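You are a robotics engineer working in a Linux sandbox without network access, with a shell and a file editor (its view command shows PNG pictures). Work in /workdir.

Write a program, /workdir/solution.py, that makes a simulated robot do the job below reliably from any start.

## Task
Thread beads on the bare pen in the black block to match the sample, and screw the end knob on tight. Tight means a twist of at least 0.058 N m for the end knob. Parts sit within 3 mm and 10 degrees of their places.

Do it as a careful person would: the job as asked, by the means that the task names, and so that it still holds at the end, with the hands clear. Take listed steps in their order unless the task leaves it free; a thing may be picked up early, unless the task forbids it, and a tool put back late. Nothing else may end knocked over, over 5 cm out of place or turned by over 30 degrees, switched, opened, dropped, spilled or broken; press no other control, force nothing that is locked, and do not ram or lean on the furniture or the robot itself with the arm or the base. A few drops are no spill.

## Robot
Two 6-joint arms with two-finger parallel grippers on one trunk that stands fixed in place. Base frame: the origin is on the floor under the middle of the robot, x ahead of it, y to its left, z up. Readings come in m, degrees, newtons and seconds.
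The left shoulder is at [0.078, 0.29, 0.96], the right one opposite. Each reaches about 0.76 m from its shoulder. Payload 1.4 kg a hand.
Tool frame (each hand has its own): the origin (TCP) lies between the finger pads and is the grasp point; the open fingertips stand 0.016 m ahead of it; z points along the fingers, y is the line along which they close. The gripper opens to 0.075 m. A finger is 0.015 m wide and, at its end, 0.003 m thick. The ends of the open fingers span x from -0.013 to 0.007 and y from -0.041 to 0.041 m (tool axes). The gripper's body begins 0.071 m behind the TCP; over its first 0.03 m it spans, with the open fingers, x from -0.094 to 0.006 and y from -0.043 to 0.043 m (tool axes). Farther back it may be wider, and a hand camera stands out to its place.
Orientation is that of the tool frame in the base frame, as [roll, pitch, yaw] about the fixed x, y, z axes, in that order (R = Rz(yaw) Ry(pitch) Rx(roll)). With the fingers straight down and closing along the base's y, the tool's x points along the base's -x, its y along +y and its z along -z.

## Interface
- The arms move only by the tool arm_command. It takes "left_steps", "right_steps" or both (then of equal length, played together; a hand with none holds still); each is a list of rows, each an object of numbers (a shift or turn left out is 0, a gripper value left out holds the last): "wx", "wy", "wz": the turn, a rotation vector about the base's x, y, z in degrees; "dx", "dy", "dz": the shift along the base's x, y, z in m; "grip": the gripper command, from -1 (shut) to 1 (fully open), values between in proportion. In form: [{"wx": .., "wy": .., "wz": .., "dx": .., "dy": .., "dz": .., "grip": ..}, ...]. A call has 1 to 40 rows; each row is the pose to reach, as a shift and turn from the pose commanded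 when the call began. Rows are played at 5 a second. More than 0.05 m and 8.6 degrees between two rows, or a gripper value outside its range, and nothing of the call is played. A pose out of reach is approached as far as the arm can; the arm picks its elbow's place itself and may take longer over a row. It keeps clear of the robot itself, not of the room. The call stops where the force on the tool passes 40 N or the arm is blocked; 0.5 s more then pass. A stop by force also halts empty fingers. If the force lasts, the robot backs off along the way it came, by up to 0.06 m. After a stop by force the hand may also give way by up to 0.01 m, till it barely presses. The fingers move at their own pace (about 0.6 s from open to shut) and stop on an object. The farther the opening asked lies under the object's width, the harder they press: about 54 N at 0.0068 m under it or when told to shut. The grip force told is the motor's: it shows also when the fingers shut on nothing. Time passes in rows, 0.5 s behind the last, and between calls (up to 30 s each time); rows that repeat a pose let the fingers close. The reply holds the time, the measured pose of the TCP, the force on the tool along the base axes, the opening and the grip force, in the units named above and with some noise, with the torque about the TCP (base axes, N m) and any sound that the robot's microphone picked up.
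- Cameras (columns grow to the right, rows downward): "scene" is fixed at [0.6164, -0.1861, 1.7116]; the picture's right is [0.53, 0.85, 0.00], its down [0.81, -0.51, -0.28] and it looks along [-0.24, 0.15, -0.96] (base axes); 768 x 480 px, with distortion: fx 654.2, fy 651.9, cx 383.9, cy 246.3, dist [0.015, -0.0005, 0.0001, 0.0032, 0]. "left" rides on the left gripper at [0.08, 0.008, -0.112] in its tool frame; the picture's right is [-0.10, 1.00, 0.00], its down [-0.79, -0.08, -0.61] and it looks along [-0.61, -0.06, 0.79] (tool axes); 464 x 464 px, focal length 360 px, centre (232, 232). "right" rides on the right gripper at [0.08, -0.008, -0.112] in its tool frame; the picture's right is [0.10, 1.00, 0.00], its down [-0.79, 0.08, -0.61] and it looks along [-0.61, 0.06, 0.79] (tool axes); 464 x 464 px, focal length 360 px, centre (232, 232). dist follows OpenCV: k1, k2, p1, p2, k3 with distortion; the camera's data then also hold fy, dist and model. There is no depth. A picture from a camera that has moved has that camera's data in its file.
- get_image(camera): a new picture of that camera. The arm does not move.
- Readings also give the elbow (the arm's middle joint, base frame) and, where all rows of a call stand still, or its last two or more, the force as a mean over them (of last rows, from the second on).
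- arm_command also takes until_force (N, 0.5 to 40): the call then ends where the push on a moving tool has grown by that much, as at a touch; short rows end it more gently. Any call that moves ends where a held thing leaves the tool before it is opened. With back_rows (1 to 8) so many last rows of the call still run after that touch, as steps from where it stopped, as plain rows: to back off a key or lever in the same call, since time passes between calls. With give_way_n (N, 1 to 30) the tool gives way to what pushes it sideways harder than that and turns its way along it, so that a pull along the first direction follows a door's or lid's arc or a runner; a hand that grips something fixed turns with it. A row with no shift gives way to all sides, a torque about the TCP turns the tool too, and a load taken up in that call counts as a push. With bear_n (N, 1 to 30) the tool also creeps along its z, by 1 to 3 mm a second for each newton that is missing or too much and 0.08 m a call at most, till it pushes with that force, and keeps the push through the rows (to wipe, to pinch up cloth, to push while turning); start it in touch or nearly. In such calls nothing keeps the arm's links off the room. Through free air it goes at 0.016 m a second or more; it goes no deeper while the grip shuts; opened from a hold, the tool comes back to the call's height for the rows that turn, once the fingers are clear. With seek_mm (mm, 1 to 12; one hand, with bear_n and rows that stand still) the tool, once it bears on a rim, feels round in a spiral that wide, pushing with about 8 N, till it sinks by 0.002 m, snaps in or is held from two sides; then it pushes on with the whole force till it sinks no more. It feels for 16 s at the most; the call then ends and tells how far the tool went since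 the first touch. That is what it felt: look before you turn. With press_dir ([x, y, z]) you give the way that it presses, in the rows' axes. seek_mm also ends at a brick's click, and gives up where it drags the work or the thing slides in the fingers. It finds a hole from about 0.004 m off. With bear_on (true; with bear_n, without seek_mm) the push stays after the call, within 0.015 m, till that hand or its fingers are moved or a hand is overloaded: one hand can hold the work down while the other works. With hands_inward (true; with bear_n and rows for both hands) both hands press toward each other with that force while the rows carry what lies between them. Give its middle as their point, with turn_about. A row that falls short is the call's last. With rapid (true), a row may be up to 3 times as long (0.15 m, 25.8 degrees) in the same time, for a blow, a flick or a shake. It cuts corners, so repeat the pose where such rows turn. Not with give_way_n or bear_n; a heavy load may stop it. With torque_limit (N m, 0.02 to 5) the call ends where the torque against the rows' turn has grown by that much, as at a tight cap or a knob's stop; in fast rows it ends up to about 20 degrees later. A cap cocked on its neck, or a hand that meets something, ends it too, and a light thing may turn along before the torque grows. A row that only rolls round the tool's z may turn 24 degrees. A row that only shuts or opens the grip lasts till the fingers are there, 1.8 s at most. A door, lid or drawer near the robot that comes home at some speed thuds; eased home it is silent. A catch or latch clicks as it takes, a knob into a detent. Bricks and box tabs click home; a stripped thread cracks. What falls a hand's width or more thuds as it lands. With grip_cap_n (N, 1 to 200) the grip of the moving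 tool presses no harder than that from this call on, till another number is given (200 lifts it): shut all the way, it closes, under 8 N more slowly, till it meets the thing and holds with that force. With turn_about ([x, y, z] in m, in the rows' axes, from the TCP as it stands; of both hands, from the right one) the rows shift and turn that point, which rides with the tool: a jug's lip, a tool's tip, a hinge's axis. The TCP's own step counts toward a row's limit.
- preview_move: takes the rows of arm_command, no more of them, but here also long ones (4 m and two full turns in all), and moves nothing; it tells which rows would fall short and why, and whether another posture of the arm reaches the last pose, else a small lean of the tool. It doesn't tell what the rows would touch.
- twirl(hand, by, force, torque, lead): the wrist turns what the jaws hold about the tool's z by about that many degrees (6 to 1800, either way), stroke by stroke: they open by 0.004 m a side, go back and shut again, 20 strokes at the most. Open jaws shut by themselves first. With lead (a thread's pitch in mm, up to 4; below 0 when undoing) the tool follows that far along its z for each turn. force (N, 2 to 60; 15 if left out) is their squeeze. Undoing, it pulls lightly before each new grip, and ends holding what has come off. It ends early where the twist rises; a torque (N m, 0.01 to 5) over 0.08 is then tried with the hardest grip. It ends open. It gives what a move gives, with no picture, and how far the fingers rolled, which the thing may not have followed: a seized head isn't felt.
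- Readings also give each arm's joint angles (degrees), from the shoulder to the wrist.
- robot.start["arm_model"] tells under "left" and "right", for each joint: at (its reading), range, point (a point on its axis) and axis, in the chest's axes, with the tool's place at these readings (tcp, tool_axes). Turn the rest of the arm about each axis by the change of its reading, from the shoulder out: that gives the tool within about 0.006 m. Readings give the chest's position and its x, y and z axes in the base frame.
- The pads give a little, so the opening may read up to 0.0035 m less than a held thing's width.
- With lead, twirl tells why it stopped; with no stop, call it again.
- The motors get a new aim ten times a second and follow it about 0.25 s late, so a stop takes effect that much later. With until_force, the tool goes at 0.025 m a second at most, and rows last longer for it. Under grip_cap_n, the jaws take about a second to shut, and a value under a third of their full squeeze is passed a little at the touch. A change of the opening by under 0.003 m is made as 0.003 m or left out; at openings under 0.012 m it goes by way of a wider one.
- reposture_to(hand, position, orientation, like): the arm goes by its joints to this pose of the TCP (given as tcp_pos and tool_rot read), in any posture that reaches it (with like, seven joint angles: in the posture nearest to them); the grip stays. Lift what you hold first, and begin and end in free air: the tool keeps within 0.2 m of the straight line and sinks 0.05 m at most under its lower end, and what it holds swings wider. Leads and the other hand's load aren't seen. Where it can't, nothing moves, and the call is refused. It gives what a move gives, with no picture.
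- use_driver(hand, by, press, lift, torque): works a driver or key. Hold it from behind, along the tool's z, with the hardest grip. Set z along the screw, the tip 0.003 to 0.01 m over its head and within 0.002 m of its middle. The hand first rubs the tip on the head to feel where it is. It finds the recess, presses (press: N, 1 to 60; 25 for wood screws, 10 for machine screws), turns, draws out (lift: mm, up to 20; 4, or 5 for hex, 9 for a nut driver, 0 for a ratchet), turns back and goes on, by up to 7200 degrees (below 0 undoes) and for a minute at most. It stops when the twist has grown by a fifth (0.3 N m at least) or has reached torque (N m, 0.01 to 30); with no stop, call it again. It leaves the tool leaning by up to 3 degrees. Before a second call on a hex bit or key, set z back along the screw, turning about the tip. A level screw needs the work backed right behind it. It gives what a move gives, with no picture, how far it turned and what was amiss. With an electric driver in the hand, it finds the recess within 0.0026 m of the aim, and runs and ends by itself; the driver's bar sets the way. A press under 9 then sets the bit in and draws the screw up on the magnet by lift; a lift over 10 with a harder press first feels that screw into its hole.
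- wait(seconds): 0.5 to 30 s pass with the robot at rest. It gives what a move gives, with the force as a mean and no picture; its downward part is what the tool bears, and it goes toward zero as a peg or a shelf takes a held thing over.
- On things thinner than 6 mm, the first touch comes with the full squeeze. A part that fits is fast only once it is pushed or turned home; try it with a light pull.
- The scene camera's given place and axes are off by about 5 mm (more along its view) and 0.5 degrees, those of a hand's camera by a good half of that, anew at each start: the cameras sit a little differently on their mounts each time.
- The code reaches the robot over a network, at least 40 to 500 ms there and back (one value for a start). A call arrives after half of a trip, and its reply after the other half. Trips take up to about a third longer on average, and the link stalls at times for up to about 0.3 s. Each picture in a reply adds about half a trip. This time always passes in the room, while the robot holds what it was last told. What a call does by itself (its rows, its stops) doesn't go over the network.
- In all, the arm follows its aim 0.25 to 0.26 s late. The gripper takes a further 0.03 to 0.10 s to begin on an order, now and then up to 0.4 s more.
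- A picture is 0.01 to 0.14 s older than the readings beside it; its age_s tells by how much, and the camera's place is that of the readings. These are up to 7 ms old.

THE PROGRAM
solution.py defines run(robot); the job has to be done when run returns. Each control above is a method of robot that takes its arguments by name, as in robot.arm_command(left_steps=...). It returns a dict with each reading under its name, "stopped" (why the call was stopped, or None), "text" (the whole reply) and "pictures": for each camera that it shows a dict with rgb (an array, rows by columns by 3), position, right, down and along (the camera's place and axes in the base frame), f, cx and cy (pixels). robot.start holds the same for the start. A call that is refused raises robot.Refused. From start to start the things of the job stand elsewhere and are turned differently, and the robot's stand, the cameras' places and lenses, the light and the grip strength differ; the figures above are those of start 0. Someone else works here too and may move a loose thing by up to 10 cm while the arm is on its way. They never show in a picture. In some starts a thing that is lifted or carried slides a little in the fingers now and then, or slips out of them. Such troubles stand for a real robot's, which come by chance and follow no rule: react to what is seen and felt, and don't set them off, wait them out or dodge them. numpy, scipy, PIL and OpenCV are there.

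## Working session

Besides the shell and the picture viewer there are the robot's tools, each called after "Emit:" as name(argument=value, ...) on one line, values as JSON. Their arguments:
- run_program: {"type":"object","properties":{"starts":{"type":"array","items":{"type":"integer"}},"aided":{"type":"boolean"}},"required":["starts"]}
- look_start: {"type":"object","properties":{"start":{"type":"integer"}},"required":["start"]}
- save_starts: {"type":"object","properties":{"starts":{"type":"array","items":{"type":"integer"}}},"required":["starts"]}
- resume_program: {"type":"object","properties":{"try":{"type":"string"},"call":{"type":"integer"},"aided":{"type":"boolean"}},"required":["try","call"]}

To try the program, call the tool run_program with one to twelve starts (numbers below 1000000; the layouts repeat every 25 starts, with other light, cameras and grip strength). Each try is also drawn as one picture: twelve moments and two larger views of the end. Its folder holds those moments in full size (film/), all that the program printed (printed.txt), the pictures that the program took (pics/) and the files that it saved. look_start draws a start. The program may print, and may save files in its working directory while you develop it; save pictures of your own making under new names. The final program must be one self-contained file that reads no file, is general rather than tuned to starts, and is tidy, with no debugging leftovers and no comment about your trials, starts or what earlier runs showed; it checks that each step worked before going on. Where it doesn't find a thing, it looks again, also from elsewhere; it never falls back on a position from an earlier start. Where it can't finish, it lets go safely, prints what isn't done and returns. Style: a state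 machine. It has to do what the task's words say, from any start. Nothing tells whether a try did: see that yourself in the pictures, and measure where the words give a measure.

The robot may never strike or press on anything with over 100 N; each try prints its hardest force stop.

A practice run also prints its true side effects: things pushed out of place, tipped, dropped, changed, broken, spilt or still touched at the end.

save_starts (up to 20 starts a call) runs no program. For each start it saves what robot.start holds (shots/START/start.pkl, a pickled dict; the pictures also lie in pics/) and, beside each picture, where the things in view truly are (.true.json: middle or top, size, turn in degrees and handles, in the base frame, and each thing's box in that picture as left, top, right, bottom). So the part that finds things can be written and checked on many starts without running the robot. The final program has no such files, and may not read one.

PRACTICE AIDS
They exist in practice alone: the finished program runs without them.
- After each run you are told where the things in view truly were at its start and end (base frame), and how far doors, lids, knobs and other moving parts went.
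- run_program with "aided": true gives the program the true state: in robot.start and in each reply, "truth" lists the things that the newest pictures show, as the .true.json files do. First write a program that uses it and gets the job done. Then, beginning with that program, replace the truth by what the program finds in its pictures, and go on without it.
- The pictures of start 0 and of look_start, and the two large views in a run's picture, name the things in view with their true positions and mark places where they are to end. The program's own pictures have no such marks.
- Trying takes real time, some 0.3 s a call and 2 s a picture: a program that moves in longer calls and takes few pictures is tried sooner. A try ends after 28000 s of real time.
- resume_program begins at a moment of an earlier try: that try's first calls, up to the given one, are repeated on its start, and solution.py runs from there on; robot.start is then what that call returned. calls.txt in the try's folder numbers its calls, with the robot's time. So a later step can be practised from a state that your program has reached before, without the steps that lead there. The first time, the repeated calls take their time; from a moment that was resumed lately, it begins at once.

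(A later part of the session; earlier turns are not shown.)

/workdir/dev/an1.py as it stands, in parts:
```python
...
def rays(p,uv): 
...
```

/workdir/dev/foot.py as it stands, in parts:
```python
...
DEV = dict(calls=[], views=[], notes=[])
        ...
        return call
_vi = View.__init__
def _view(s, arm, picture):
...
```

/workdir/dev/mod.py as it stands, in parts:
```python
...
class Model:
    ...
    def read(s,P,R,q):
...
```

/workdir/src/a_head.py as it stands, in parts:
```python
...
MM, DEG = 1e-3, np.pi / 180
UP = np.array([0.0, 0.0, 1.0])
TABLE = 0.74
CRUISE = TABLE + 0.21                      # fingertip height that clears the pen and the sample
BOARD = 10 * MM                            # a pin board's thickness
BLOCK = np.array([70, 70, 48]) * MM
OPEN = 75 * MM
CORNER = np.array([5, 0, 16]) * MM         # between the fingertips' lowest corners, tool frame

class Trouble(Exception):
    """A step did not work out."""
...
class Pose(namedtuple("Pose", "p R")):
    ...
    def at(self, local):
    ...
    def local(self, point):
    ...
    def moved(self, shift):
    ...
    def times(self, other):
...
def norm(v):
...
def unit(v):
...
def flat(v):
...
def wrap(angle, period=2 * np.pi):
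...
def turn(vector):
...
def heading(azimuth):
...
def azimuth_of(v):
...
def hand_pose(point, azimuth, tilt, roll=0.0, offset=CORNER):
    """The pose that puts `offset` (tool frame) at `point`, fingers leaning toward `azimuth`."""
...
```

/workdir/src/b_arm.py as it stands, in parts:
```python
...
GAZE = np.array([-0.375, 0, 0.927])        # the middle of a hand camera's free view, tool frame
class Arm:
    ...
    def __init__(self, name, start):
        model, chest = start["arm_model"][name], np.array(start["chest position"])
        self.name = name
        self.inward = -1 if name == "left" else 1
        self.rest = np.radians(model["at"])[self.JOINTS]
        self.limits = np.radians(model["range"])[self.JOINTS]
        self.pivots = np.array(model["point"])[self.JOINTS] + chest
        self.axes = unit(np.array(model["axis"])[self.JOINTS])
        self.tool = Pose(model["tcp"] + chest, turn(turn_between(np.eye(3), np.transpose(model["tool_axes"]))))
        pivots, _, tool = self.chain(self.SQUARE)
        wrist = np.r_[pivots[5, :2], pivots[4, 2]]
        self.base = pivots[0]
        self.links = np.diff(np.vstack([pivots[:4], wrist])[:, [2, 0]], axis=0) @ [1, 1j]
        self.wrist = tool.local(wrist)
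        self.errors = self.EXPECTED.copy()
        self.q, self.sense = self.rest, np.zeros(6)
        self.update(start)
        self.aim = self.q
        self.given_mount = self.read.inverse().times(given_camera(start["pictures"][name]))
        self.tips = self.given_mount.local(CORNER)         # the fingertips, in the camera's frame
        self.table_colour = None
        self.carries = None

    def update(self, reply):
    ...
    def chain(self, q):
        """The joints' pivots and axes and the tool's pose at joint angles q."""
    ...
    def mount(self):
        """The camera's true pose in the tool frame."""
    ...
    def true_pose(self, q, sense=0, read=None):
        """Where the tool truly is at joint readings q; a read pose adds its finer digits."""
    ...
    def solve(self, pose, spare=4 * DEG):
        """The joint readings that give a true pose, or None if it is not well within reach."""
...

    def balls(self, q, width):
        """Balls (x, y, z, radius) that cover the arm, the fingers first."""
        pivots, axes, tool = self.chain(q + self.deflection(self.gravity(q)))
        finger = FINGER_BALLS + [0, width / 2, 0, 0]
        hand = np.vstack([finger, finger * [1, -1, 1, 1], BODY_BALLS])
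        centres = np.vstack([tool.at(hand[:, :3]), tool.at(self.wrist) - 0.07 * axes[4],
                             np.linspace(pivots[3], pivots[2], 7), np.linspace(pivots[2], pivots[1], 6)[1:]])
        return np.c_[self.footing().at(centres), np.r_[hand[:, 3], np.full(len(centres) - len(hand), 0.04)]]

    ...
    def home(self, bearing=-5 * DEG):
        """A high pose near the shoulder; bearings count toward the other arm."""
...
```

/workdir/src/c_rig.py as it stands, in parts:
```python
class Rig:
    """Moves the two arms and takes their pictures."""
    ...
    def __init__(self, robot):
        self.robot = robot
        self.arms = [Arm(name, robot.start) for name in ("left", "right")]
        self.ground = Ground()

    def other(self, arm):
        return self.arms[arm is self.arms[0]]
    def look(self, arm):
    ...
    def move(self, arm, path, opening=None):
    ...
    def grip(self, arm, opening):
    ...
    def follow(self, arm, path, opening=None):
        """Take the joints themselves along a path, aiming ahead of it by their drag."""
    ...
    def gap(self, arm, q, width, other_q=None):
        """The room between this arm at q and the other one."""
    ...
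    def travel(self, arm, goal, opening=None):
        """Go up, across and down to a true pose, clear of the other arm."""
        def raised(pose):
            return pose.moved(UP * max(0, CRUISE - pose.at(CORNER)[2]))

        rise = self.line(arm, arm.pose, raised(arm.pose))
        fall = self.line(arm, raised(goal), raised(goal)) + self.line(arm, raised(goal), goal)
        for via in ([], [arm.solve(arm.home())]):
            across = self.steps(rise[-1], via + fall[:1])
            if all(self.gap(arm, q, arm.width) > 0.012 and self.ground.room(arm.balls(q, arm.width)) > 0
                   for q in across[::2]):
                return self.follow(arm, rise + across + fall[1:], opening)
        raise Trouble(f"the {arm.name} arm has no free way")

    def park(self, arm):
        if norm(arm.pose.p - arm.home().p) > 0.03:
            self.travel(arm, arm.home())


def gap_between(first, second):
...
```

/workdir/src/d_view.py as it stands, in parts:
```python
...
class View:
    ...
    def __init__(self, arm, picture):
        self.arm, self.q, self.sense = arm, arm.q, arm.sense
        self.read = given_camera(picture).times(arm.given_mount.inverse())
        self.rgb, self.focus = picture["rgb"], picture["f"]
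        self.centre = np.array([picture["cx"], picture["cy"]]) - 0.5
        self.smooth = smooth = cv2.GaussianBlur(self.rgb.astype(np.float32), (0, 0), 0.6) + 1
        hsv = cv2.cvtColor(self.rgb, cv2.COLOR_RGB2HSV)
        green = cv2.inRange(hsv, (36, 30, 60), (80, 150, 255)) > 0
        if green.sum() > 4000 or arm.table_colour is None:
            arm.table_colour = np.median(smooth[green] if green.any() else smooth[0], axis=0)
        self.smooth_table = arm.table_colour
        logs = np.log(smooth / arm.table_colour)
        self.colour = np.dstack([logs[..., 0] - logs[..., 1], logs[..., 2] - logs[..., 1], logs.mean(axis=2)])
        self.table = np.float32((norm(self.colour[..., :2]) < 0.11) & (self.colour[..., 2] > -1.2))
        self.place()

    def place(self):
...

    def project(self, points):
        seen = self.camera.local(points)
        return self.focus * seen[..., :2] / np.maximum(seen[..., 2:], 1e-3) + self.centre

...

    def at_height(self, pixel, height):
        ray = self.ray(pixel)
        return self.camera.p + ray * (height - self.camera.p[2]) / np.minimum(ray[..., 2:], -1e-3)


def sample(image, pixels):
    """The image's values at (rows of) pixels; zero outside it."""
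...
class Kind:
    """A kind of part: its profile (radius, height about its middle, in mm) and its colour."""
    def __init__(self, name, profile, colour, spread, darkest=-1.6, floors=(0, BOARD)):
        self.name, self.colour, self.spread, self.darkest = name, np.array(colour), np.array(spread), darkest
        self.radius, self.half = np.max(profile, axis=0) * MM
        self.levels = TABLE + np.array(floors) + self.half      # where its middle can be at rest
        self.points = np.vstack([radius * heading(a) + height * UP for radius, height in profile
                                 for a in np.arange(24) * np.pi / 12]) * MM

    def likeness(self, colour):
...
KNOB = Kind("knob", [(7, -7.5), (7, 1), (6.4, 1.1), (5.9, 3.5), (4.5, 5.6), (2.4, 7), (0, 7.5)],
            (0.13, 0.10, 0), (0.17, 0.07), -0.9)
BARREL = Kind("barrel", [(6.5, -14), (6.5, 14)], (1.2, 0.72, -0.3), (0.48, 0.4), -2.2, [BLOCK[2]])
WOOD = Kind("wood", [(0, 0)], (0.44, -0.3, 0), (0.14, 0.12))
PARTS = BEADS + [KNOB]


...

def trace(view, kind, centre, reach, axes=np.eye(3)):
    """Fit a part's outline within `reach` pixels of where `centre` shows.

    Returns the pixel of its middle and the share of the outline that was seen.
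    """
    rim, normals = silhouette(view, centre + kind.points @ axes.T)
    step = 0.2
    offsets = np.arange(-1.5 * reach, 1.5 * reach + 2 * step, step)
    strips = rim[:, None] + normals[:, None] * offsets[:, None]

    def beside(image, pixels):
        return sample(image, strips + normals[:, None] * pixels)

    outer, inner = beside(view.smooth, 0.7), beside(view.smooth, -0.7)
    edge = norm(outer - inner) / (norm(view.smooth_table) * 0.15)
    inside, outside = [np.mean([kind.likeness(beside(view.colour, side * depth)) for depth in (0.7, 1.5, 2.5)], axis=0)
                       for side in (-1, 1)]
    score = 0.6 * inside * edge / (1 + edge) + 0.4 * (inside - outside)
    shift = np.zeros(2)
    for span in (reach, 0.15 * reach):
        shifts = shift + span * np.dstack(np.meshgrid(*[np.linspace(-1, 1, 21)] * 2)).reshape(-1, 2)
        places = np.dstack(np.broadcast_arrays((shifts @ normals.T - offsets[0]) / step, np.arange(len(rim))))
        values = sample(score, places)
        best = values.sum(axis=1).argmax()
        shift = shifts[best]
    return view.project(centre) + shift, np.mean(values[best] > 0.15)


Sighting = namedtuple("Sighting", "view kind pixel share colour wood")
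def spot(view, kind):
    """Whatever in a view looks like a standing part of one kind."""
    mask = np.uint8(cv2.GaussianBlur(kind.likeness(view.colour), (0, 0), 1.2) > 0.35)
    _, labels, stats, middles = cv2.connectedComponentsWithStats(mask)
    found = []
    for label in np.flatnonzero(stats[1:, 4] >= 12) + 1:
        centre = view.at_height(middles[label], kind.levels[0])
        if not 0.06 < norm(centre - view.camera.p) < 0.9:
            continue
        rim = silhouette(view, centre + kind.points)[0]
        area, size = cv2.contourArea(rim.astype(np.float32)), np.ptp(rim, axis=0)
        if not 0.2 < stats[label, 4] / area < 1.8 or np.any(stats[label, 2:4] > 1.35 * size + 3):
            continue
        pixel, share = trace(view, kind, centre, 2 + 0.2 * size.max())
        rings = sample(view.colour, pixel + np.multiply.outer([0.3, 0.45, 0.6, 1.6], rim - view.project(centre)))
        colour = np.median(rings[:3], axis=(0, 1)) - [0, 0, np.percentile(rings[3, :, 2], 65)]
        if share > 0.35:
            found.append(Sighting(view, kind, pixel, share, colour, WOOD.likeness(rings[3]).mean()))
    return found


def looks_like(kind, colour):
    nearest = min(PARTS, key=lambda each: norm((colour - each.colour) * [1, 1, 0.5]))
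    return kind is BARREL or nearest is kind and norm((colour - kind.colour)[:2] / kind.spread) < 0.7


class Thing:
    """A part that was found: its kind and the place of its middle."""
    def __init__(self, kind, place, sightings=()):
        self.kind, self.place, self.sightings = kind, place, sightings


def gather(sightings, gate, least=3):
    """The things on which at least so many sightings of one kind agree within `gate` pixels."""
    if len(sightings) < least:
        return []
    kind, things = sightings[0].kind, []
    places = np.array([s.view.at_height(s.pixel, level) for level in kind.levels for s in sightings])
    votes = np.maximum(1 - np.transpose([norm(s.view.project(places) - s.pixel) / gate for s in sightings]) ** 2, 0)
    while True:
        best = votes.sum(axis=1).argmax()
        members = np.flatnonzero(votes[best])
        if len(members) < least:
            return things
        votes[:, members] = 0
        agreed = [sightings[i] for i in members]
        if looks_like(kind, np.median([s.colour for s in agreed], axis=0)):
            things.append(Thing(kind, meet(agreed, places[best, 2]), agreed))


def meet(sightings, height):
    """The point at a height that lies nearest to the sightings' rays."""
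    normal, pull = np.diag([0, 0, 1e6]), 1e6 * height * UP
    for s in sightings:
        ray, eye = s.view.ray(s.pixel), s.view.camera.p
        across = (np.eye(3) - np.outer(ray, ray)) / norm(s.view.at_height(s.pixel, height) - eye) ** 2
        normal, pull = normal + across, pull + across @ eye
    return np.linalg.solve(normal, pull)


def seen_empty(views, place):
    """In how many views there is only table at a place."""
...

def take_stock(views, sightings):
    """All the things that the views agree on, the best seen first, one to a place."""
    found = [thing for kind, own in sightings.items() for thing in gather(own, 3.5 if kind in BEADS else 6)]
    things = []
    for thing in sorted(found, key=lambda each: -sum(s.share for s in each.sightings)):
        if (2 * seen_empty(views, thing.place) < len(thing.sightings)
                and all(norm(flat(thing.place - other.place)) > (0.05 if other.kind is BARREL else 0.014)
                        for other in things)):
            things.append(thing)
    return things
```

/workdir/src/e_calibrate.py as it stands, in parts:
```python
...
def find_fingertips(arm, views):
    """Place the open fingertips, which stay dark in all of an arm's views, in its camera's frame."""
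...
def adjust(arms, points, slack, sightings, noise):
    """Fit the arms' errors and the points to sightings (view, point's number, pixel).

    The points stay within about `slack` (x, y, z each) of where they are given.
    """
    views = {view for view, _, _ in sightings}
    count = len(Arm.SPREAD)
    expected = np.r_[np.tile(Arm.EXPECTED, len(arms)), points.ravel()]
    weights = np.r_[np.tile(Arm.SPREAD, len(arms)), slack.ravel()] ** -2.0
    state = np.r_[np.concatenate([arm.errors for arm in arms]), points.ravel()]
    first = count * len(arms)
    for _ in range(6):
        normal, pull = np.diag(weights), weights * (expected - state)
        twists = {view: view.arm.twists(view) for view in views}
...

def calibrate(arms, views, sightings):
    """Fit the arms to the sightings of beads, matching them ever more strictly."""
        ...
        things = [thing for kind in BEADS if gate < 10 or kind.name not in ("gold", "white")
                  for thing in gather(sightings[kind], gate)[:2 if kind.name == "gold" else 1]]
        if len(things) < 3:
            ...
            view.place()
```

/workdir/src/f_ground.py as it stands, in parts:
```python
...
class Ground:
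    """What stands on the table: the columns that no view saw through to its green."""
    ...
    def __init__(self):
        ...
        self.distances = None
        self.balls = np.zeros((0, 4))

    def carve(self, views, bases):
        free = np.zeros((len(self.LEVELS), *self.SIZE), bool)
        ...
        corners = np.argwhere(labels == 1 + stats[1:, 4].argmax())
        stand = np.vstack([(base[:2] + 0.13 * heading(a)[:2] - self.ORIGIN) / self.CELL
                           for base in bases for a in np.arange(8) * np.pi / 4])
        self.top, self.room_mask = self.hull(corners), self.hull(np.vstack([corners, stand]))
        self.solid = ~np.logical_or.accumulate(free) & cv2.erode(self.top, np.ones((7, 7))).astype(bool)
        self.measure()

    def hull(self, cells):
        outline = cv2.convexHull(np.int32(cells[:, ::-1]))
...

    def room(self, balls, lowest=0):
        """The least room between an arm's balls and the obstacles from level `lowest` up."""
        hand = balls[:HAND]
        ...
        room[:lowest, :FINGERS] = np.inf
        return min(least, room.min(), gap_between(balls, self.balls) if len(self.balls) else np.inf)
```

```bash
cd /workdir; python - <<'E'
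s=open('src/d_view.py').read()
s=s.replace('''    Returns the pixel of its middle and the share of the outline that was seen.
''','''    Returns the pixel of its middle, the share of the outline that was seen and the fit's score.
''')
s=s.replace("    return view.project(centre) + shift, np.mean(values[best] > 0.15)","    return Fit(view.project(centre) + shift, np.mean(values[best] > 0.15), values[best].mean())")
s=s.replace("def trace(",'Fit = namedtuple("Fit", "pixel share score")\n\n\ndef trace(')
s=s.replace("pixel, share = trace(","pixel, share, _ = trace(")
s=s.replace("""        if looks_like(kind, np.median([s.colour for s in agreed], axis=0)):
            things.append(Thing(kind, meet(agreed, places[best, 2]), agreed))""","""        if looks_like(kind, np.median([s.colour for s in agreed], axis=0), np.median([s.share for s in agreed])):
            on_table = np.median([s.wood for s in agreed]) < 0.2
            things.append(Thing(kind, meet(agreed, kind.levels[0] if on_table else places[best, 2]), agreed))""")
s=s.replace("def looks_like(kind, colour):","def looks_like(kind, colour, share):")
s=s.replace("    return kind is BARREL or nearest is kind and norm((colour - kind.colour)[:2] / kind.spread) < 0.7","""    return kind is BARREL or (nearest is kind and norm((colour - kind.colour)[:2] / kind.spread) < 0.85
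                              and (share > 0.7 or kind is KNOB))""")
s=s.replace('''def meet(sightings, height):
    """The point at a height that lies nearest to the sightings' rays."""
    normal, pull = np.diag([0, 0, 1e6]), 1e6 * height * UP
''','''def meet(sightings, height, slack=0.01 * MM):
    """The point within about `slack` of a height that lies nearest to the sightings' rays."""
    weight = (0.1 * DEG / slack) ** 2
    normal, pull = np.diag([0, 0, weight]), weight * height * UP
''')
s=s.replace("    def at_height(self","""    def on_plane(self, pixel, point):
        \"\"\"Where a pixel's ray meets the upright plane through a point that faces the camera.\"\"\"
        ray, facing = self.ray(pixel), flat(point - self.camera.p)
        return self.camera.p + ray * (facing @ facing) / (ray @ facing)

    def across(self, point):
        \"\"\"The level direction that runs across the line of sight to a point.\"\"\"
        return unit(np.cross(UP, point - self.camera.p))

    def at_height(self""")
s=s.replace("        self.levels =","        self.profile = np.array(profile) * MM\n        self.levels =")
s=s.replace("PARTS = BEADS + [KNOB]\n","""PEN_BLOCK = Kind("block", [(0, 0)], (0.2, 0.12, -1.2), (0.2, 0.2), -4)
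PEN_BLOCK.points = np.array(list(product((-0.5, 0.5), repeat=3))) * BLOCK
PARTS = BEADS + [KNOB]
""")
s+='''def find_rod(view, foot, tip, lowest, reach):
    """How far across the view the rod's tip lies from `tip`, and how clearly the rod shows."""
    step, side = 0.1 * MM, view.across(tip)
    heights = np.arange(max(lowest, tip[2] - 30 * MM), tip[2] - 1.5 * MM, 0.5 * MM)
    part = ((heights - foot[2]) / (tip[2] - foot[2]))[:, None, None]
    offsets = np.arange(-reach, reach, step)
    grid = foot + part * (tip - foot + offsets[:, None] * side)

    def beside(way):
        return sample(view.smooth, view.project(grid + way * side)) / norm(view.smooth_table)

    blur = norm(tip - view.camera.p) / view.focus
    left, right = beside(-ROD - 2.2 * blur), beside(ROD + 2.2 * blur)
    inner = [beside(way) for way in np.linspace(-ROD, ROD, 7)]
    ridge = np.mean([np.minimum(np.minimum(norm(each - left), norm(each - right)), 0.15) for each in inner], axis=0)
    score = np.mean(ridge - 0.3 * np.minimum(norm(left - right), 0.2), axis=0)
    return offsets[score.argmax()], score.max()


def match(views, kind, centre):
    """How much the side of a threaded part that faces each view has the kind's colour."""
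    heights = np.linspace(-0.7, 0.7, 6) * kind.half
    radii = np.interp(heights, kind.profile[:, 1], kind.profile[:, 0])
    scores = []
    for view in views:
        facing = np.array([heading(azimuth_of(view.camera.p - centre) + a) for a in np.linspace(-0.5, 0.5, 5)])
        points = centre + radii[:, None, None] * facing + heights[:, None, None] * UP
        scores.append(kind.likeness(sample(view.colour, view.project(points))).mean())
    return np.mean(scores)


def read_stack(views, barrel):
    """The beads on a finished pen from the collar up, each with how well it matches."""
    length = round((TIP - COLLAR) / MM)
    best = {0: (0.0, [])}
    for foot in range(length):
        for kind in BEADS if foot in best else []:
            height = round(2 * kind.half / MM)
            score = match(views, kind, flat(barrel) + (COLLAR + foot * MM + kind.half) * UP)
            total, stack = best[foot]
            if total + score * height > best.get(foot + height, (-1,))[0]:
                best[foot + height] = (total + score * height, stack + [(kind, score)])
    ends = [foot for foot in best if length - 11 <= foot <= length - 3]
    return best[max(ends, key=lambda foot: best[foot][0] / foot)][1]


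def block_turn(view, place, angles):
    """Which of some turns about the vertical fits the pen block's outline best, and how well."""
    centre = flat(place) + (TABLE + BLOCK[2] / 2) * UP
    scores = [trace(view, PEN_BLOCK, centre, 6, turn(angle * UP)).score for angle in angles]
    return angles[np.argmax(scores)], max(scores)


'''
open('src/d_view.py','w').write(s)
s=open('src/a_head.py').read()
s=s.replace("OPEN = 75 * MM\n","COLLAR, TIP = TABLE + 80 * MM, TABLE + 158 * MM    # where the pen's rod begins and ends\nROD = 1.5 * MM                             # its radius\nOPEN, AJAR = 75 * MM, 34 * MM              # gripper openings\n")
open('src/a_head.py','w').write(s)
s=open('src/f_ground.py').read()
s=s.replace("""        self.measure()

    def hull""","""
    def clip(self, place, radius, level):
        \"\"\"Forget what stands round a place from a level up; balls stand for it instead.\"\"\"
        self.solid[level:, norm(self.cells - place[:2]) < radius] = False

    def hull""")
s=s.replace("""        self.balls = np.zeros((0, 4))
""","")
s=s.replace("def room(self, balls, lowest=0):","def room(self, balls, others=(), lowest=0):").replace("obstacles from level `lowest` up.\"\"\"","obstacles, `others` among them.\n\n        The fingers may reach below level `lowest`.\n        \"\"\"")
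s=s.replace("gap_between(balls, self.balls) if len(self.balls) else np.inf","gap_between(balls, np.array(others)) if len(others) else np.inf")
open('src/f_ground.py','w').write(s)
s=open('src/c_rig.py').read()
s=s.replace("""    def park(self""","""    def settle(self, arm, offset, point, tolerance):
        \"\"\"Nudge a point of the tool to a place; returns how far off it stays.\"\"\"
        for _ in range(7):
            miss = point - arm.pose.at(offset)
            if norm(miss) < tolerance:
                break
            change = arm.change(miss)
            way = np.sign(change) * (abs(change) > 0.04 * DEG)
            lead = arm.aim - arm.q
            lead = np.where(way == 0, lead, way * np.maximum(lead * way, 0.6 * arm.DRAG))
            self.move(arm, [arm.q + lead + 0.8 * change])
        return norm(point - arm.pose.at(offset))

    def land(self, arm, offset, point, gap, tolerance):
        \"\"\"Stop a point of the tool `gap` above a place, so that `sink` takes it there.

        Friction makes small steps uneven, so each try comes in anew from the same side.
        \"\"\"
        run_up = np.array([1.3, -2, -2, -1.5, 1.5, 0]) * DEG
        aim = arm.q + arm.change(point + gap * UP - arm.pose.at(offset)) - np.sign(run_up) * arm.DRAG
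        for _ in range(9):
            self.move(arm, [aim + part * run_up for part in (1.3, 1.3, 1, 0.75, 0.5, 0.25, 0)])
            miss = point + gap * arm.fall(offset) / arm.fall(offset)[2] - arm.pose.at(offset)
            level_miss = point - arm.crossing(offset, point[2])
            if norm(level_miss) < tolerance and abs(miss[2]) < 2 * MM:
                break
            aim = aim + 0.85 * arm.change(miss)
        return norm(level_miss)

    def sink(self, arm, offset, depth):
        \"\"\"Lower a point of the tool by turning the shoulder alone, which keeps it on its line.\"\"\"
        angle = arm.DRAG[1] + depth / -arm.fall(offset)[2]
        self.move(arm, [arm.q + np.eye(6)[1] * part * angle for part in (0.3, 0.5, 0.7, 0.85, 1)])

    def park(self""")
s=s.replace("self.ground.room(arm.balls(q, arm.width)) > 0","self.ground.room(arm.balls(q, arm.width), self.towers) > 0")
s=s.replace("        self.ground = Ground()\n","        self.ground = Ground()\n        self.towers = []                # balls that cover the pen and the sample\n")
open('src/c_rig.py','w').write(s)
s=open('src/b_arm.py').read()
s=s.replace("    def balls(self","""    def change(self, shift):
        \"\"\"The change of the joints that shifts the tool a little.\"\"\"
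        pivots, axes, tool = self.chain(self.q)
        jacobian = np.c_[np.cross(axes, tool.p - pivots), axes].T
        return np.linalg.solve(jacobian.T @ jacobian + 1e-4 * np.eye(6), jacobian.T @ np.r_[shift, 0, 0, 0])

    def fall(self, offset):
        \"\"\"How a point of the tool moves per radian of the shoulder.\"\"\"
        return (self.true_pose(self.q + 0.01 * np.eye(6)[1]).at(offset) - self.true_pose(self.q).at(offset)) / 0.01

    def crossing(self, offset, height):
        \"\"\"Where a point of the tool passes a height if only the shoulder turns.\"\"\"
        point, fall = self.pose.at(offset), self.fall(offset)
        return point + fall * (height - point[2]) / fall[2]

    def balls(self""")
s=s.replace("        self.carries = None\n","")
open('src/b_arm.py','w').write(s)
E
cat > src/g_job.py <<'E'
# ---------------------------------------------------------------- the job

# Survey views: ahead of and beside the work's middle (m), the hand's swing and tilt (degrees).
SIGHTS = [(-0.06, -0.22, 0, 10), (0.08, -0.22, 30, 20), (0.18, -0.08, 15, 12), (-0.10, -0.05, -20, 5),
          (0.06, 0, 25, 30), (0.19, 0.03, -10, 12), (-0.02, 0, 0, 18), (0.08, 0.18, -35, 20),
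          (-0.08, 0.16, 10, 10), (0.01, 0.08, -45, 25)]
Grasp = namedtuple("Grasp", "arm azimuth tilt")


def tower(place):
    return [np.r_[place[:2], height, 13 * MM] for height in np.arange(COLLAR - 25 * MM, TIP + 5 * MM, 10 * MM)]


def grip_point(kind, tilt):
    """Where a part's middle lies in the tool frame when the fingertips reach round its foot."""
    height = max(1.6 * MM, 0.32 * kind.half)
    return hand_pose(np.array([-1.2 * MM, 0, height - kind.half]), 0, tilt).local(np.zeros(3))


class Job:
    """The state machine: each state is a method that returns the next one."""

    TRIES = 5

    def __init__(self, robot):
        self.rig = Rig(robot)
        self.arms, self.ground = self.rig.arms, self.rig.ground
        self.views, self.things = [], []
        self.middle = self.pen = self.tip = self.sample = None
        self.order, self.done = [], 0
        self.thing = self.grasp = self.held = None
        self.on_rod = self.tight = False
        self.failures = Counter()

    def run(self):
        state = self.survey
        while state:
            try:
                state = state()
            except (Trouble, self.rig.robot.Refused) as trouble:
                print(f"{state.__name__}: {trouble}")
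                self.failures[state.__name__, self.done] += 1
                spent = self.failures[state.__name__, self.done] >= self.TRIES
                state = None if state == self.finish else self.finish if spent else self.recover

    @property
    def kind(self):
        return self.order[self.done]

    @property
    def seat(self):
        """The height of the top of what is threaded."""
        return COLLAR + sum(2 * kind.half for kind in self.order[:self.done])

    @property
    def foot(self):
        """The point about which the pen leans in its socket."""
        return flat(self.pen) + (TABLE + 6 * MM) * UP

    # ------------------------------------------------------------ looking around

    def survey(self):
        """Look over the table from many poses, calibrate the arms and find everything."""
        self.views = []
        for arm in self.arms:
            for bearing in (50, 25, -5):
                self.rig.travel(arm, arm.home(bearing * DEG), OPEN)
                self.views.append(self.rig.look(arm))
        self.ground.carve(self.views, self.arms)
        self.ground.solid[:] = False
        self.ground.measure()
        beads = [found[0].place for kind in BEADS[1:]
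                 if (found := gather([s for view in self.views for s in view.sightings(kind)], 45, least=2))]
        if not beads:
            raise Trouble("no beads in view")
        self.middle = flat(np.mean(beads, axis=0)) + TABLE * UP
        self.views += self.look_around(self.middle, SIGHTS)
        for arm in self.arms:
            find_fingertips(arm, [view for view in self.views if view.arm is arm])
        for view in self.views:
            view.place()
        calibrate(self.arms, self.views)
        self.update_things(self.views)
        return self.read_sample

    def look_around(self, middle, sights):
        ahead, views = unit(flat(middle)), []
        for arm in self.arms:
            for far, beside, swing, tilt in sights:
                target = middle + far * ahead + beside * arm.inward * np.cross(UP, ahead)
                pose = self.overview(arm, target, swing * DEG * arm.inward, tilt * DEG)
                if pose is not None:
                    self.rig.travel(arm, pose, OPEN)
                    views.append(self.rig.look(arm))
            self.rig.park(arm)
        return views

    def overview(self, arm, target, swing, tilt):
        """A high pose that looks at a target, as near to the given swing and tilt as there is room."""
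        changes = sorted(product(range(-75, 76, 15), range(0, 41, 5)), key=lambda c: abs(c[0]) + 3 * c[1])
        for more_swing, more_tilt in np.radians(changes):
            angles = arm.bearing(target) + swing + more_swing, tilt + more_tilt
            near = arm.facing(target, *angles, 0)
            pose = arm.facing(target, *angles, (near.at(CORNER)[2] - CRUISE - 0.02) / (near.R @ GAZE)[2])
            q = arm.solve(pose)
            if (q is not None and arm.distance(pose.p) > 0.19 and self.rig.gap(arm, q, OPEN) > 0.05
                    and self.ground.room(arm.balls(q, OPEN), self.rig.towers) > 0.04):
                return pose
        return None

    def update_things(self, views):
        """Take the pen, the sample, the loose parts and the obstacles from new views."""
        things = take_stock(views)
        for barrel in [thing for thing in things if thing.kind is BARREL][1::-1]:
            top = np.array([flat(barrel.place) + 22 * MM * heading(a) + (TABLE + BLOCK[2]) * UP for a in range(6)])
            colour = np.median([sample(s.view.colour, s.view.project(top)[None]) for s in barrel.sightings], axis=(0, 1, 2))
            if WOOD.likeness(colour) > 0.5:
                self.sample = barrel.place
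            elif colour[2] < -0.6:
                self.pen, self.tip = barrel.place, flat(barrel.place) + TIP * UP
        if self.pen is None or self.sample is None:
            raise Trouble("the bare pen or the sample is not in view")
        fresh = [thing for thing in things if thing.kind in PARTS and norm(thing.place - self.pen) < 0.45]
        self.things = fresh + [old for old in self.things if seen_empty(views, old.place) == 0
                               and all(norm(old.place - new.place) > 0.02 for new in fresh)]
        self.rig.towers = tower(self.pen) + tower(self.sample)
        self.ground.carve(self.views, self.arms)
        for place in (self.pen, self.sample):
            self.ground.clip(place, 0.1, 3)
        for thing in self.things:
            self.ground.clip(thing.place, thing.kind.radius + 9 * MM, int(thing.raised))
        self.ground.measure()

    def side_views(self, place, count):
        """Close views of a pen from different sides."""
        target, views = flat(place) + (COLLAR + 30 * MM) * UP, []
        for arm in sorted(self.arms, key=lambda each: each.distance(place)):
            self.rig.park(self.rig.other(arm))
            for distance, swing in product((0.22, 0.3, 0.38), np.radians([0, 30, -30, 60, -60])):
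                azimuth = arm.bearing(place) + swing
                pose = arm.facing(target, azimuth, 45 * DEG, distance)
                q = arm.solve(pose)
                if (len(views) < count and q is not None and self.rig.gap(arm, q, OPEN) > 0.03
                        and self.ground.room(arm.balls(q, OPEN), self.rig.towers) > 0.015
                        and self.in_sight(pose.times(arm.mount()).p, target)
                        and all(abs(wrap(azimuth - azimuth_of(place - view.camera.p))) > 20 * DEG for view in views)):
                    self.rig.travel(arm, pose, OPEN)
                    views.append(self.rig.look(arm))
            self.rig.park(arm)
        if not views:
            raise Trouble("no pose gives a side view")
        return views

    def in_sight(self, eye, target):
        """Whether neither pen stands in the line of sight to a target."""
        line = np.linspace(eye, target + 0.04 * unit(eye - target), 20)
        return gap_between(np.c_[line, np.full(len(line), 0.012)], np.array(self.rig.towers)) > 0

    def read_sample(self):
        stack = read_stack(self.side_views(self.sample, 2 + self.failures["read_sample", 0]), self.sample)
        if min(score for _, score in stack) < 0.3:
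            raise Trouble("the sample's beads are not clear")
        self.order = [kind for kind, _ in stack] + [KNOB]
        print("sample:", ", ".join(kind.name for kind in self.order))
        return self.choose

    def search(self):
        """Look over the table again, each time from other poses, for the part that is due."""
        rng = np.random.default_rng(sum(self.failures.values()))
        wider = 1 + 0.3 * self.failures["search", self.done]
        for sights in (SIGHTS[::2], SIGHTS[1::2]):
            sights = np.array(sights) * [wider, wider, 1, 1] + rng.uniform(-1, 1, (len(sights), 4)) * [0.03, 0.03, 15, 3]
            views = self.look_around(flat(self.pen) * 0.9 + TABLE * UP, sights)
            self.views = self.views[-30:] + views
            self.update_things(views)
            if any(thing.kind is self.kind for thing in self.things):
                return self.choose
        raise Trouble(f"no {self.kind.name} in view")

    # ------------------------------------------------------------ picking

    def choose(self):
        """Choose the next part, the arm and the hand's direction."""
        plans = [(*plan, thing) for thing in self.things if thing.kind is self.kind
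                 for plan in self.grasps(thing)]
        if not plans:
            if not any(thing.kind is self.kind for thing in self.things):
                return self.search
            raise Trouble(f"no way to reach the {self.kind.name}")
        for _, grasp, thing in sorted(plans, key=lambda plan: plan[0]):
            if self.threading(grasp):
                self.thing, self.grasp = thing, grasp
                return self.pick
        raise Trouble(f"no arm can bring the {self.kind.name} to the pen")

    def grasps(self, thing):
        """The ways to take a part, each with its cost."""
        others = self.rig.towers + [np.r_[other.place, other.kind.radius] for other in self.things if other is not thing]
        for arm, tilt, swing in product(self.arms, range(20, 56, 5), range(-110, 111, 10)):
            azimuth = arm.bearing(thing.place) + swing * DEG
            pose = hand_pose(thing.place, azimuth, tilt * DEG, offset=grip_point(thing.kind, tilt * DEG))
            q = arm.solve(pose)
            if q is None or arm.solve(pose.moved((CRUISE - TABLE) * UP), 0) is None:
                continue
            room = self.ground.room(arm.balls(q, AJAR), others, int(thing.raised))
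            if room > 0:
                stretch = max(0, arm.distance(self.pen) - 0.55) + max(0, arm.distance(thing.place) - 0.55)
                cost = abs(tilt - 36) / 8 + abs(swing) / 40 + 20 * stretch + 0.5 * max(0, 10 - room / MM)
                yield cost, Grasp(arm, azimuth, tilt * DEG)

    def pick(self):
        """Close in on the part under the hand's camera, take it and lift it."""
        arm, azimuth, tilt = self.grasp
        thing, offset = self.thing, grip_point(self.kind, self.grasp.tilt)
        self.rig.park(self.rig.other(arm))
        self.rig.travel(arm, hand_pose(thing.place + 55 * MM * UP, azimuth, tilt, offset=offset), AJAR)
        level, sightings = thing.place[2], []
        for height, reach in ((14 * MM, 15 * MM), (0, 6 * MM), (0, 4 * MM)):
            sighting = self.sight(self.rig.look(arm), thing, reach)
            if sighting is None:
                self.things.remove(thing)
                raise Trouble(f"the {self.kind.name} is no longer where it was")
            sightings.append(sighting)
            place = meet(sightings, level, 1.2 * MM)
            ray, eye = sighting.view.ray(sighting.pixel), sighting.view.camera.p
            thing.place = eye + ray * (ray @ (place - eye))
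            if len(sightings) < 3:
                self.rig.follow(arm, self.rig.line(arm, arm.pose, hand_pose(
                    thing.place + (height + 2 * MM) * UP, azimuth, tilt, offset=offset)))
            if height == 0 and self.rig.settle(arm, offset, thing.place, 1 * MM) > 2.5 * MM:
                raise Trouble("the fingers do not get to the part")
        self.rig.grip(arm, 0)
        self.things.remove(thing)
        self.held = arm.pose.local(thing.place) * [1, 0, 1]
        self.check_hold()
        self.rig.follow(arm, self.rig.line(arm, arm.pose, arm.pose.moved(30 * MM * UP)))
        return self.align

    def sight(self, view, thing, reach):
        """A part's sighting in a close view, if it still stands within reach of its place."""
        pixels = reach * view.focus / norm(thing.place - view.camera.p)
        fit = trace(view, thing.kind, thing.place, pixels)
        fit = trace(view, thing.kind, view.at_height(fit.pixel, thing.place[2]), 3)
        if fit.share < 0.4 or match([view], thing.kind, view.at_height(fit.pixel, thing.place[2])) < 0.2:
            return None
        return Sighting(view, thing.kind, fit.pixel, fit.share, None, None)

    def check_hold(self):
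        squeeze = 2 * self.kind.radius - self.grasp.arm.width
        if not -1 * MM < squeeze < 4 * MM:
            raise Trouble(f"the fingers do not hold the {self.kind.name}")

    # ------------------------------------------------------------ threading

    def over_pen(self, grasp, azimuth, height):
        """The joints that hold a part on the pen's axis at a height, if there is room for the arm."""
        offset = grip_point(self.kind, grasp.tilt)
        q = grasp.arm.solve(hand_pose(flat(self.pen) + height * UP, azimuth, grasp.tilt, offset=offset))
        if q is None or self.ground.room(grasp.arm.balls(q, AJAR), tower(self.sample)) < 12 * MM:
            return None
        return q

    def threading(self, grasp):
        """The hand's azimuth over the pen and a pose from which the other hand can watch."""
        arm = grasp.arm
        for swing in sorted(range(-40, 71, 10), key=lambda angle: abs(angle - 18)):
            azimuth = arm.bearing(self.pen) + swing * DEG * arm.inward
            path = [self.over_pen(grasp, azimuth, height) for height in (CRUISE + 0.01, TIP + 0.01, self.seat)]
            if all(q is not None for q in path):
                watch = self.watch_pose(arm, path, TIP - 30 * MM, azimuth - np.radians([110, 100, 120]) * arm.inward)
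                if watch is not None:
                    return azimuth, watch
        return None

    def watch_pose(self, worker, path, height, azimuths):
        """A pose from which the other hand sees the pen and stays clear of the worker's path."""
        arm, target = self.rig.other(worker), flat(self.pen) + height * UP
        busy = np.vstack([worker.balls(q, AJAR) for q in path])
        for distance, tilt, azimuth in product((0.25, 0.29, 0.33, 0.38, 0.44), np.radians([40, 33]), azimuths):
            pose = arm.facing(target, azimuth, tilt, distance)
            q = arm.solve(pose)
            if (q is not None and gap_between(arm.balls(q, OPEN), busy) > 0.03
                    and self.ground.room(arm.balls(q, OPEN), self.rig.towers) > 0.015
                    and self.in_sight(pose.times(arm.mount()).p, target)):
                return pose
        return None

    def measure(self, reach):
        """How far the held part lies beside the rod's tip, as both cameras see it."""
        arm = self.grasp.arm
        part, sides, offsets = arm.pose.at(self.held), [], []
        for view in (self.rig.look(arm), self.rig.look(self.rig.other(arm))):
            fit = trace(view, self.kind, part, 5 * MM * view.focus / norm(part - view.camera.p))
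            rod, clear = find_rod(view, self.foot, self.tip, self.seat + 3 * MM, reach)
            side = view.across(self.tip)
            sides.append(side[:2])
            offsets.append([side @ (view.on_plane(fit.pixel, part) - part), rod])
            note("  ", view.id, "part", 1e3 * (view.on_plane(fit.pixel, part) - part), "%.2f" % fit.share, "rod %.1f %.3f" % (rod * 1e3, clear))
            if fit.share < 0.2 or clear < 0.01:
                raise Trouble(f"the {view.arm.name} camera does not show the {self.kind.name} over the rod")
        part_shift, tip_shift = np.c_[np.linalg.solve(sides, offsets).T, np.zeros(2)]
        return self.tip + tip_shift - part_shift

    def align(self):
        """Carry the part over the rod and set it on the tip."""
        arm = self.grasp.arm
        azimuth, watch = self.threading(self.grasp)
        entry = self.kind.half * UP
        self.rig.travel(arm, hand_pose(self.tip + entry + 25 * MM * UP, azimuth, self.grasp.tilt, offset=self.held))
        self.rig.travel(self.rig.other(arm), watch, OPEN)
        target, tolerance = self.tip, 3 * MM
        for _ in range(6):
            self.check_hold()
            self.rig.land(arm, self.held, target + entry, 7 * MM, tolerance)
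            target, tolerance = self.measure(9 * MM), 0.35 * MM
            miss = norm(target + entry - arm.crossing(self.held, TIP + self.kind.half))
            note("  miss %.2f" % (miss * 1e3), (target - self.tip) * 1e3)
            if miss < 0.55 * MM:
                break
        else:
            raise Trouble("the part does not line up with the rod")
        goal = TIP + self.kind.half - (4 if self.kind is KNOB else 6) * MM
        for _ in range(4):
            left = arm.pose.at(self.held)[2] - goal
            if left < 1.5 * MM:
                break
            self.rig.sink(arm, self.held, min(left, 8 * MM))
            note("  sink", (arm.pose.at(self.held) - target - entry) * 1e3)
        miss = norm(flat(self.measure(9 * MM) - arm.pose.at(self.held)))
        note("  after %.2f" % (miss * 1e3))
        if arm.pose.at(self.held)[2] - goal > 2.5 * MM or miss > 2 * MM:
            raise Trouble(f"the {self.kind.name} did not go onto the rod")
        self.on_rod = True
        return self.screw if self.kind is KNOB else self.lower

    def lower(self):
        """Take the bead down the rod, let go and see that it sits there."""
        arm = self.grasp.arm
        start, rest = arm.pose, flat(self.pen) + (self.seat + self.kind.half) * UP
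        place = start.at(self.held)
        end = place + (self.foot - place) * (place[2] - rest[2] - 3 * MM) / (place[2] - self.foot[2])
        if end[2] < place[2]:
            self.rig.follow(arm, self.rig.line(arm, start, start.moved(end - place)))
        note("  lowered", (arm.pose.at(self.held) - end) * 1e3)
        self.let_go(arm)
        return self.confirm

    def let_go(self, arm):
        self.rig.grip(arm, AJAR)
        self.held, self.on_rod = None, False
        self.rig.follow(arm, self.rig.line(arm, arm.pose, arm.pose.moved(max(0, CRUISE - arm.pose.p[2]) * UP)))

    def confirm(self):
        view = self.rig.look(self.rig.other(self.grasp.arm))
        rest = flat(self.pen) + (self.seat + self.kind.half) * UP
        fit = trace(view, self.kind, rest, 7 * MM * view.focus / norm(rest - view.camera.p))
        place = view.on_plane(fit.pixel, rest)
        note("  seated", (place - rest) * 1e3, fit.share, match([view], self.kind, place))
        if match([view], self.kind, place) < 0.3:
            raise Trouble(f"the {self.kind.name} bead is not on the pen")
        print(f"{self.kind.name} bead threaded")
        self.done += 1
        return self.choose

    # ------------------------------------------------------------ screwing

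    def screw(self):
        return self.finish

    # ------------------------------------------------------------ ending

    def recover(self):
        return self.finish

    def finish(self):
        for arm in self.arms:
            self.rig.park(arm)
        return None


def run(robot):
    Job(robot).run()
E
python - <<'E'
s=open('/workdir/src/d_view.py').read()
s=s.replace("        self.place()\n","        self.spotted = {}\n        self.place()\n",1)
s=s.replace("    def project(self","""    def sightings(self, kind):
        if kind not in self.spotted:
            self.spotted[kind] = spot(self, kind)
        return self.spotted[kind]

    def project(self""")
s=s.replace("def take_stock(views, sightings):","def take_stock(views):").replace("for kind, own in sightings.items() for thing in gather(own, 3.5 if kind in BEADS else 6)]","for kind in PARTS + [BARREL] for thing in gather(views, kind, 3.5 if kind in BEADS else 6)]")
s=s.replace("def gather(sightings, gate, least=3):","def gather(views, kind, gate, least=3):").replace("""    if len(sightings) < least:
        return []
    kind, things = sightings[0].kind, []
""","""    sightings, things = [s for view in views for s in view.sightings(kind)], []
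    if len(sightings) < least:
        return things
""")
s=s.replace("        self.kind, self.place, self.sightings = kind, place, sightings\n","""        self.kind, self.place, self.sightings = kind, place, sightings
        self.raised = place[2] > kind.levels[0] + BOARD / 2
""")
open('/workdir/src/d_view.py','w').write(s)
s=open('/workdir/src/e_calibrate.py').read()
s=s.replace("def calibrate(arms, views, sightings):","def calibrate(arms, views):").replace("gather(sightings[kind], gate)","gather(views, kind, gate)")
open('/workdir/src/e_calibrate.py','w').write(s)
s=open('/workdir/src/f_ground.py').read()
s=s.replace("def carve(self, views, bases):","def carve(self, views, arms):").replace("(base[:2] + 0.13","(arm.base[:2] + 0.13").replace("for base in bases","for arm in arms")
open('/workdir/src/f_ground.py','w').write(s)
s=open('/workdir/src/g_job.py').read()
s=s.replace("gather([s for view in self.views for s in view.sightings(kind)], 45, least=2)","gather(self.views, kind, 45, least=2)")
open('/workdir/src/g_job.py','w').write(s)
s=open('/workdir/dev/foot.py').read()
s=s.replace("_vi = View","def note(*a): print(len(DEV['calls']), *a)\n_vi = View")
open('/workdir/dev/foot.py','w').write(s)
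E
./build.sh
```

```text
1195 dev/prog.py
```

Emit:
run_program(starts=[106], aided=true)

```text
start 106: the program ran to its end; ended at 450 s after 187 calls; force stops 0; side effects: bp bead2 is still touched; picture: runs/022_start106/film.png
truly, at the start (base frame, m): gold spacer bead middle [0.436, 0.107, 0.744], turned 61.0 degrees; purple round bead middle [0.338, 0.128, 0.747], turned 28.0 degrees; white faceted bead middle [0.359, 0.07, 0.745], turned 133.0 degrees; pink melon bead middle [0.411, -0.137, 0.748], turned 125.0 degrees; teal round bead middle [0.314, -0.113, 0.747], turned 179.0 degrees; gold spacer bead middle [0.544, -0.015, 0.744], turned -180.0 degrees; end knob middle [0.353, -0.007, 0.748], turned -10.0 degrees; bare pen middle [0.511, 0.06, 0.822], turned -90.0 degrees; pin board middle [0.479, 0.19, 0.747], turned -90.0 degrees; pen block middle [0.511, 0.06, 0.764], turned -90.0 degrees; pin board middle [0.479, -0.07, 0.747], turned -90.0 degrees; blue faceted bead middle [0.505, -0.07, 0.755], turned -90.0 degrees; sample stand middle [0.525, 0.276, 0.823], turned -95.0 degrees; yellow round bead middle [0.557, 0.19, 0.757], turned -90.0 degrees; sliding lid middle [0.466, 0.462, 0.749], turned 0.0 degrees
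truly, at the end (base frame, m): gold spacer bead middle [0.51, 0.06, 0.824], turned 39.0 degrees; purple round bead middle [0.301, 0.313, 1.014], turned 67.0 degrees; white faceted bead middle [0.359, 0.07, 0.745], turned 133.0 degrees; pink melon bead middle [0.411, -0.137, 0.748], turned 125.0 degrees; teal round bead middle [0.314, -0.113, 0.747], turned 179.0 degrees; gold spacer bead middle [0.544, -0.015, 0.744], turned -180.0 degrees; end knob middle [0.353, -0.007, 0.748], turned -10.0 degrees; sample stand middle [0.525, 0.276, 0.823], turned -95.0 degrees; pin board middle [0.479, 0.19, 0.747], turned -90.0 degrees; sliding lid middle [0.466, 0.462, 0.749], turned 0.0 degrees; yellow round bead middle [0.557, 0.19, 0.757], turned -90.0 degrees; bare pen middle [0.51, 0.06, 0.822], turned -90.0 degrees; pen block middle [0.511, 0.06, 0.764], turned -90.0 degrees; pin board middle [0.479, -0.07, 0.747], turned -90.0 degrees; blue faceted bead middle [0.505, -0.07, 0.755], turned -90.0 degrees
sample: gold, purple, white, pink, teal, gold, knob
81    31 part [ 0.5  0.4 -0.8] 0.62 rod 2.8 0.103
81    32 part [-2.3  1.2 -0.7] 0.48 rod -0.4 0.093
81   miss 5.89 [ 3.1 -0.4  0. ]
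90    33 part [ 0.3  0.3 -0. ] 0.59 rod 3.5 0.106
90    34 part [-2.   1.1 -0.2] 0.42 rod -0.6 0.097
90   miss 0.88 [3.5 0.4 0. ]
99    35 part [ 0.3  0.3 -0.1] 0.55 rod 3.2 0.105
99    36 part [-1.3  0.8 -1. ] 0.39 rod -0.9 0.103
99   miss 0.65 [3.1 0.5 0. ]
109    37 part [0.6 0.5 0. ] 0.59 rod 3.6 0.101
109    38 part [-1.6  0.9  0.4] 0.47 rod -0.8 0.100
109   miss 0.09 [3.2 0.4 0. ]
110   sink [-0.4 -0.1  0.9]
111   sink [-0.5  0.  -4.4]
112   sink [-1.4  0.3 -4.9]
114    39 part [0.4 0.3 0.7] 0.56 rod 2.6 0.073
114    40 part [-1.6  0.9  0. ] 0.45 rod -0.7 0.106
114   after 1.35
115   lowered [-0.3  0.3  1.3]
118   seated [-0.9  0.5 -0.5] 0.78125 0.709263622049946
gold bead threaded
143    45 part [0.5 0.4 1.5] 0.86 rod 0.7 0.097
143    46 part [-2.7  1.4  2. ] 0.45 rod 2.2 0.109
143   miss 2.48 [ 0.6 -0.6  0. ]
150    47 part [-0.3 -0.3  0.2] 0.89 rod 2.1 0.111
150    48 part [-3.3  1.8  1. ] 0.42 rod 1.9 0.107
150   miss 2.16 [2.6 0.8 0. ]
155    49 part [0.7 0.6 1.7] 0.84 rod 1.8 0.101
155    50 part [-2.5  1.4  1.7] 0.44 rod 2.2 0.112
155   miss 1.61 [0.9 0.3 0. ]
163    51 part [-0.1 -0.   1.5] 0.88 rod 2.9 0.100
163    52 part [-2.1  1.2  1.1] 0.41 rod 1.9 0.107
163   miss 2.14 [1.9 2.4 0. ]
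174    53 part [0.2 0.2 1.6] 0.86 rod 1.5 0.099
174    54 part [-2.   1.1  1.4] 0.39 rod 1.6 0.111
174   miss 1.46 [1.1 0.6 0. ]
185    55 part [0.1 0.1 1.1] 0.88 rod 2.5 0.095
185    56 part [-1.9  1.   1. ] 0.38 rod 1.6 0.114
185   miss 1.78 [1.6 1.8 0. ]
align: the part does not line up with the rod
calls 187 views 57 real 141 cpu 10
```

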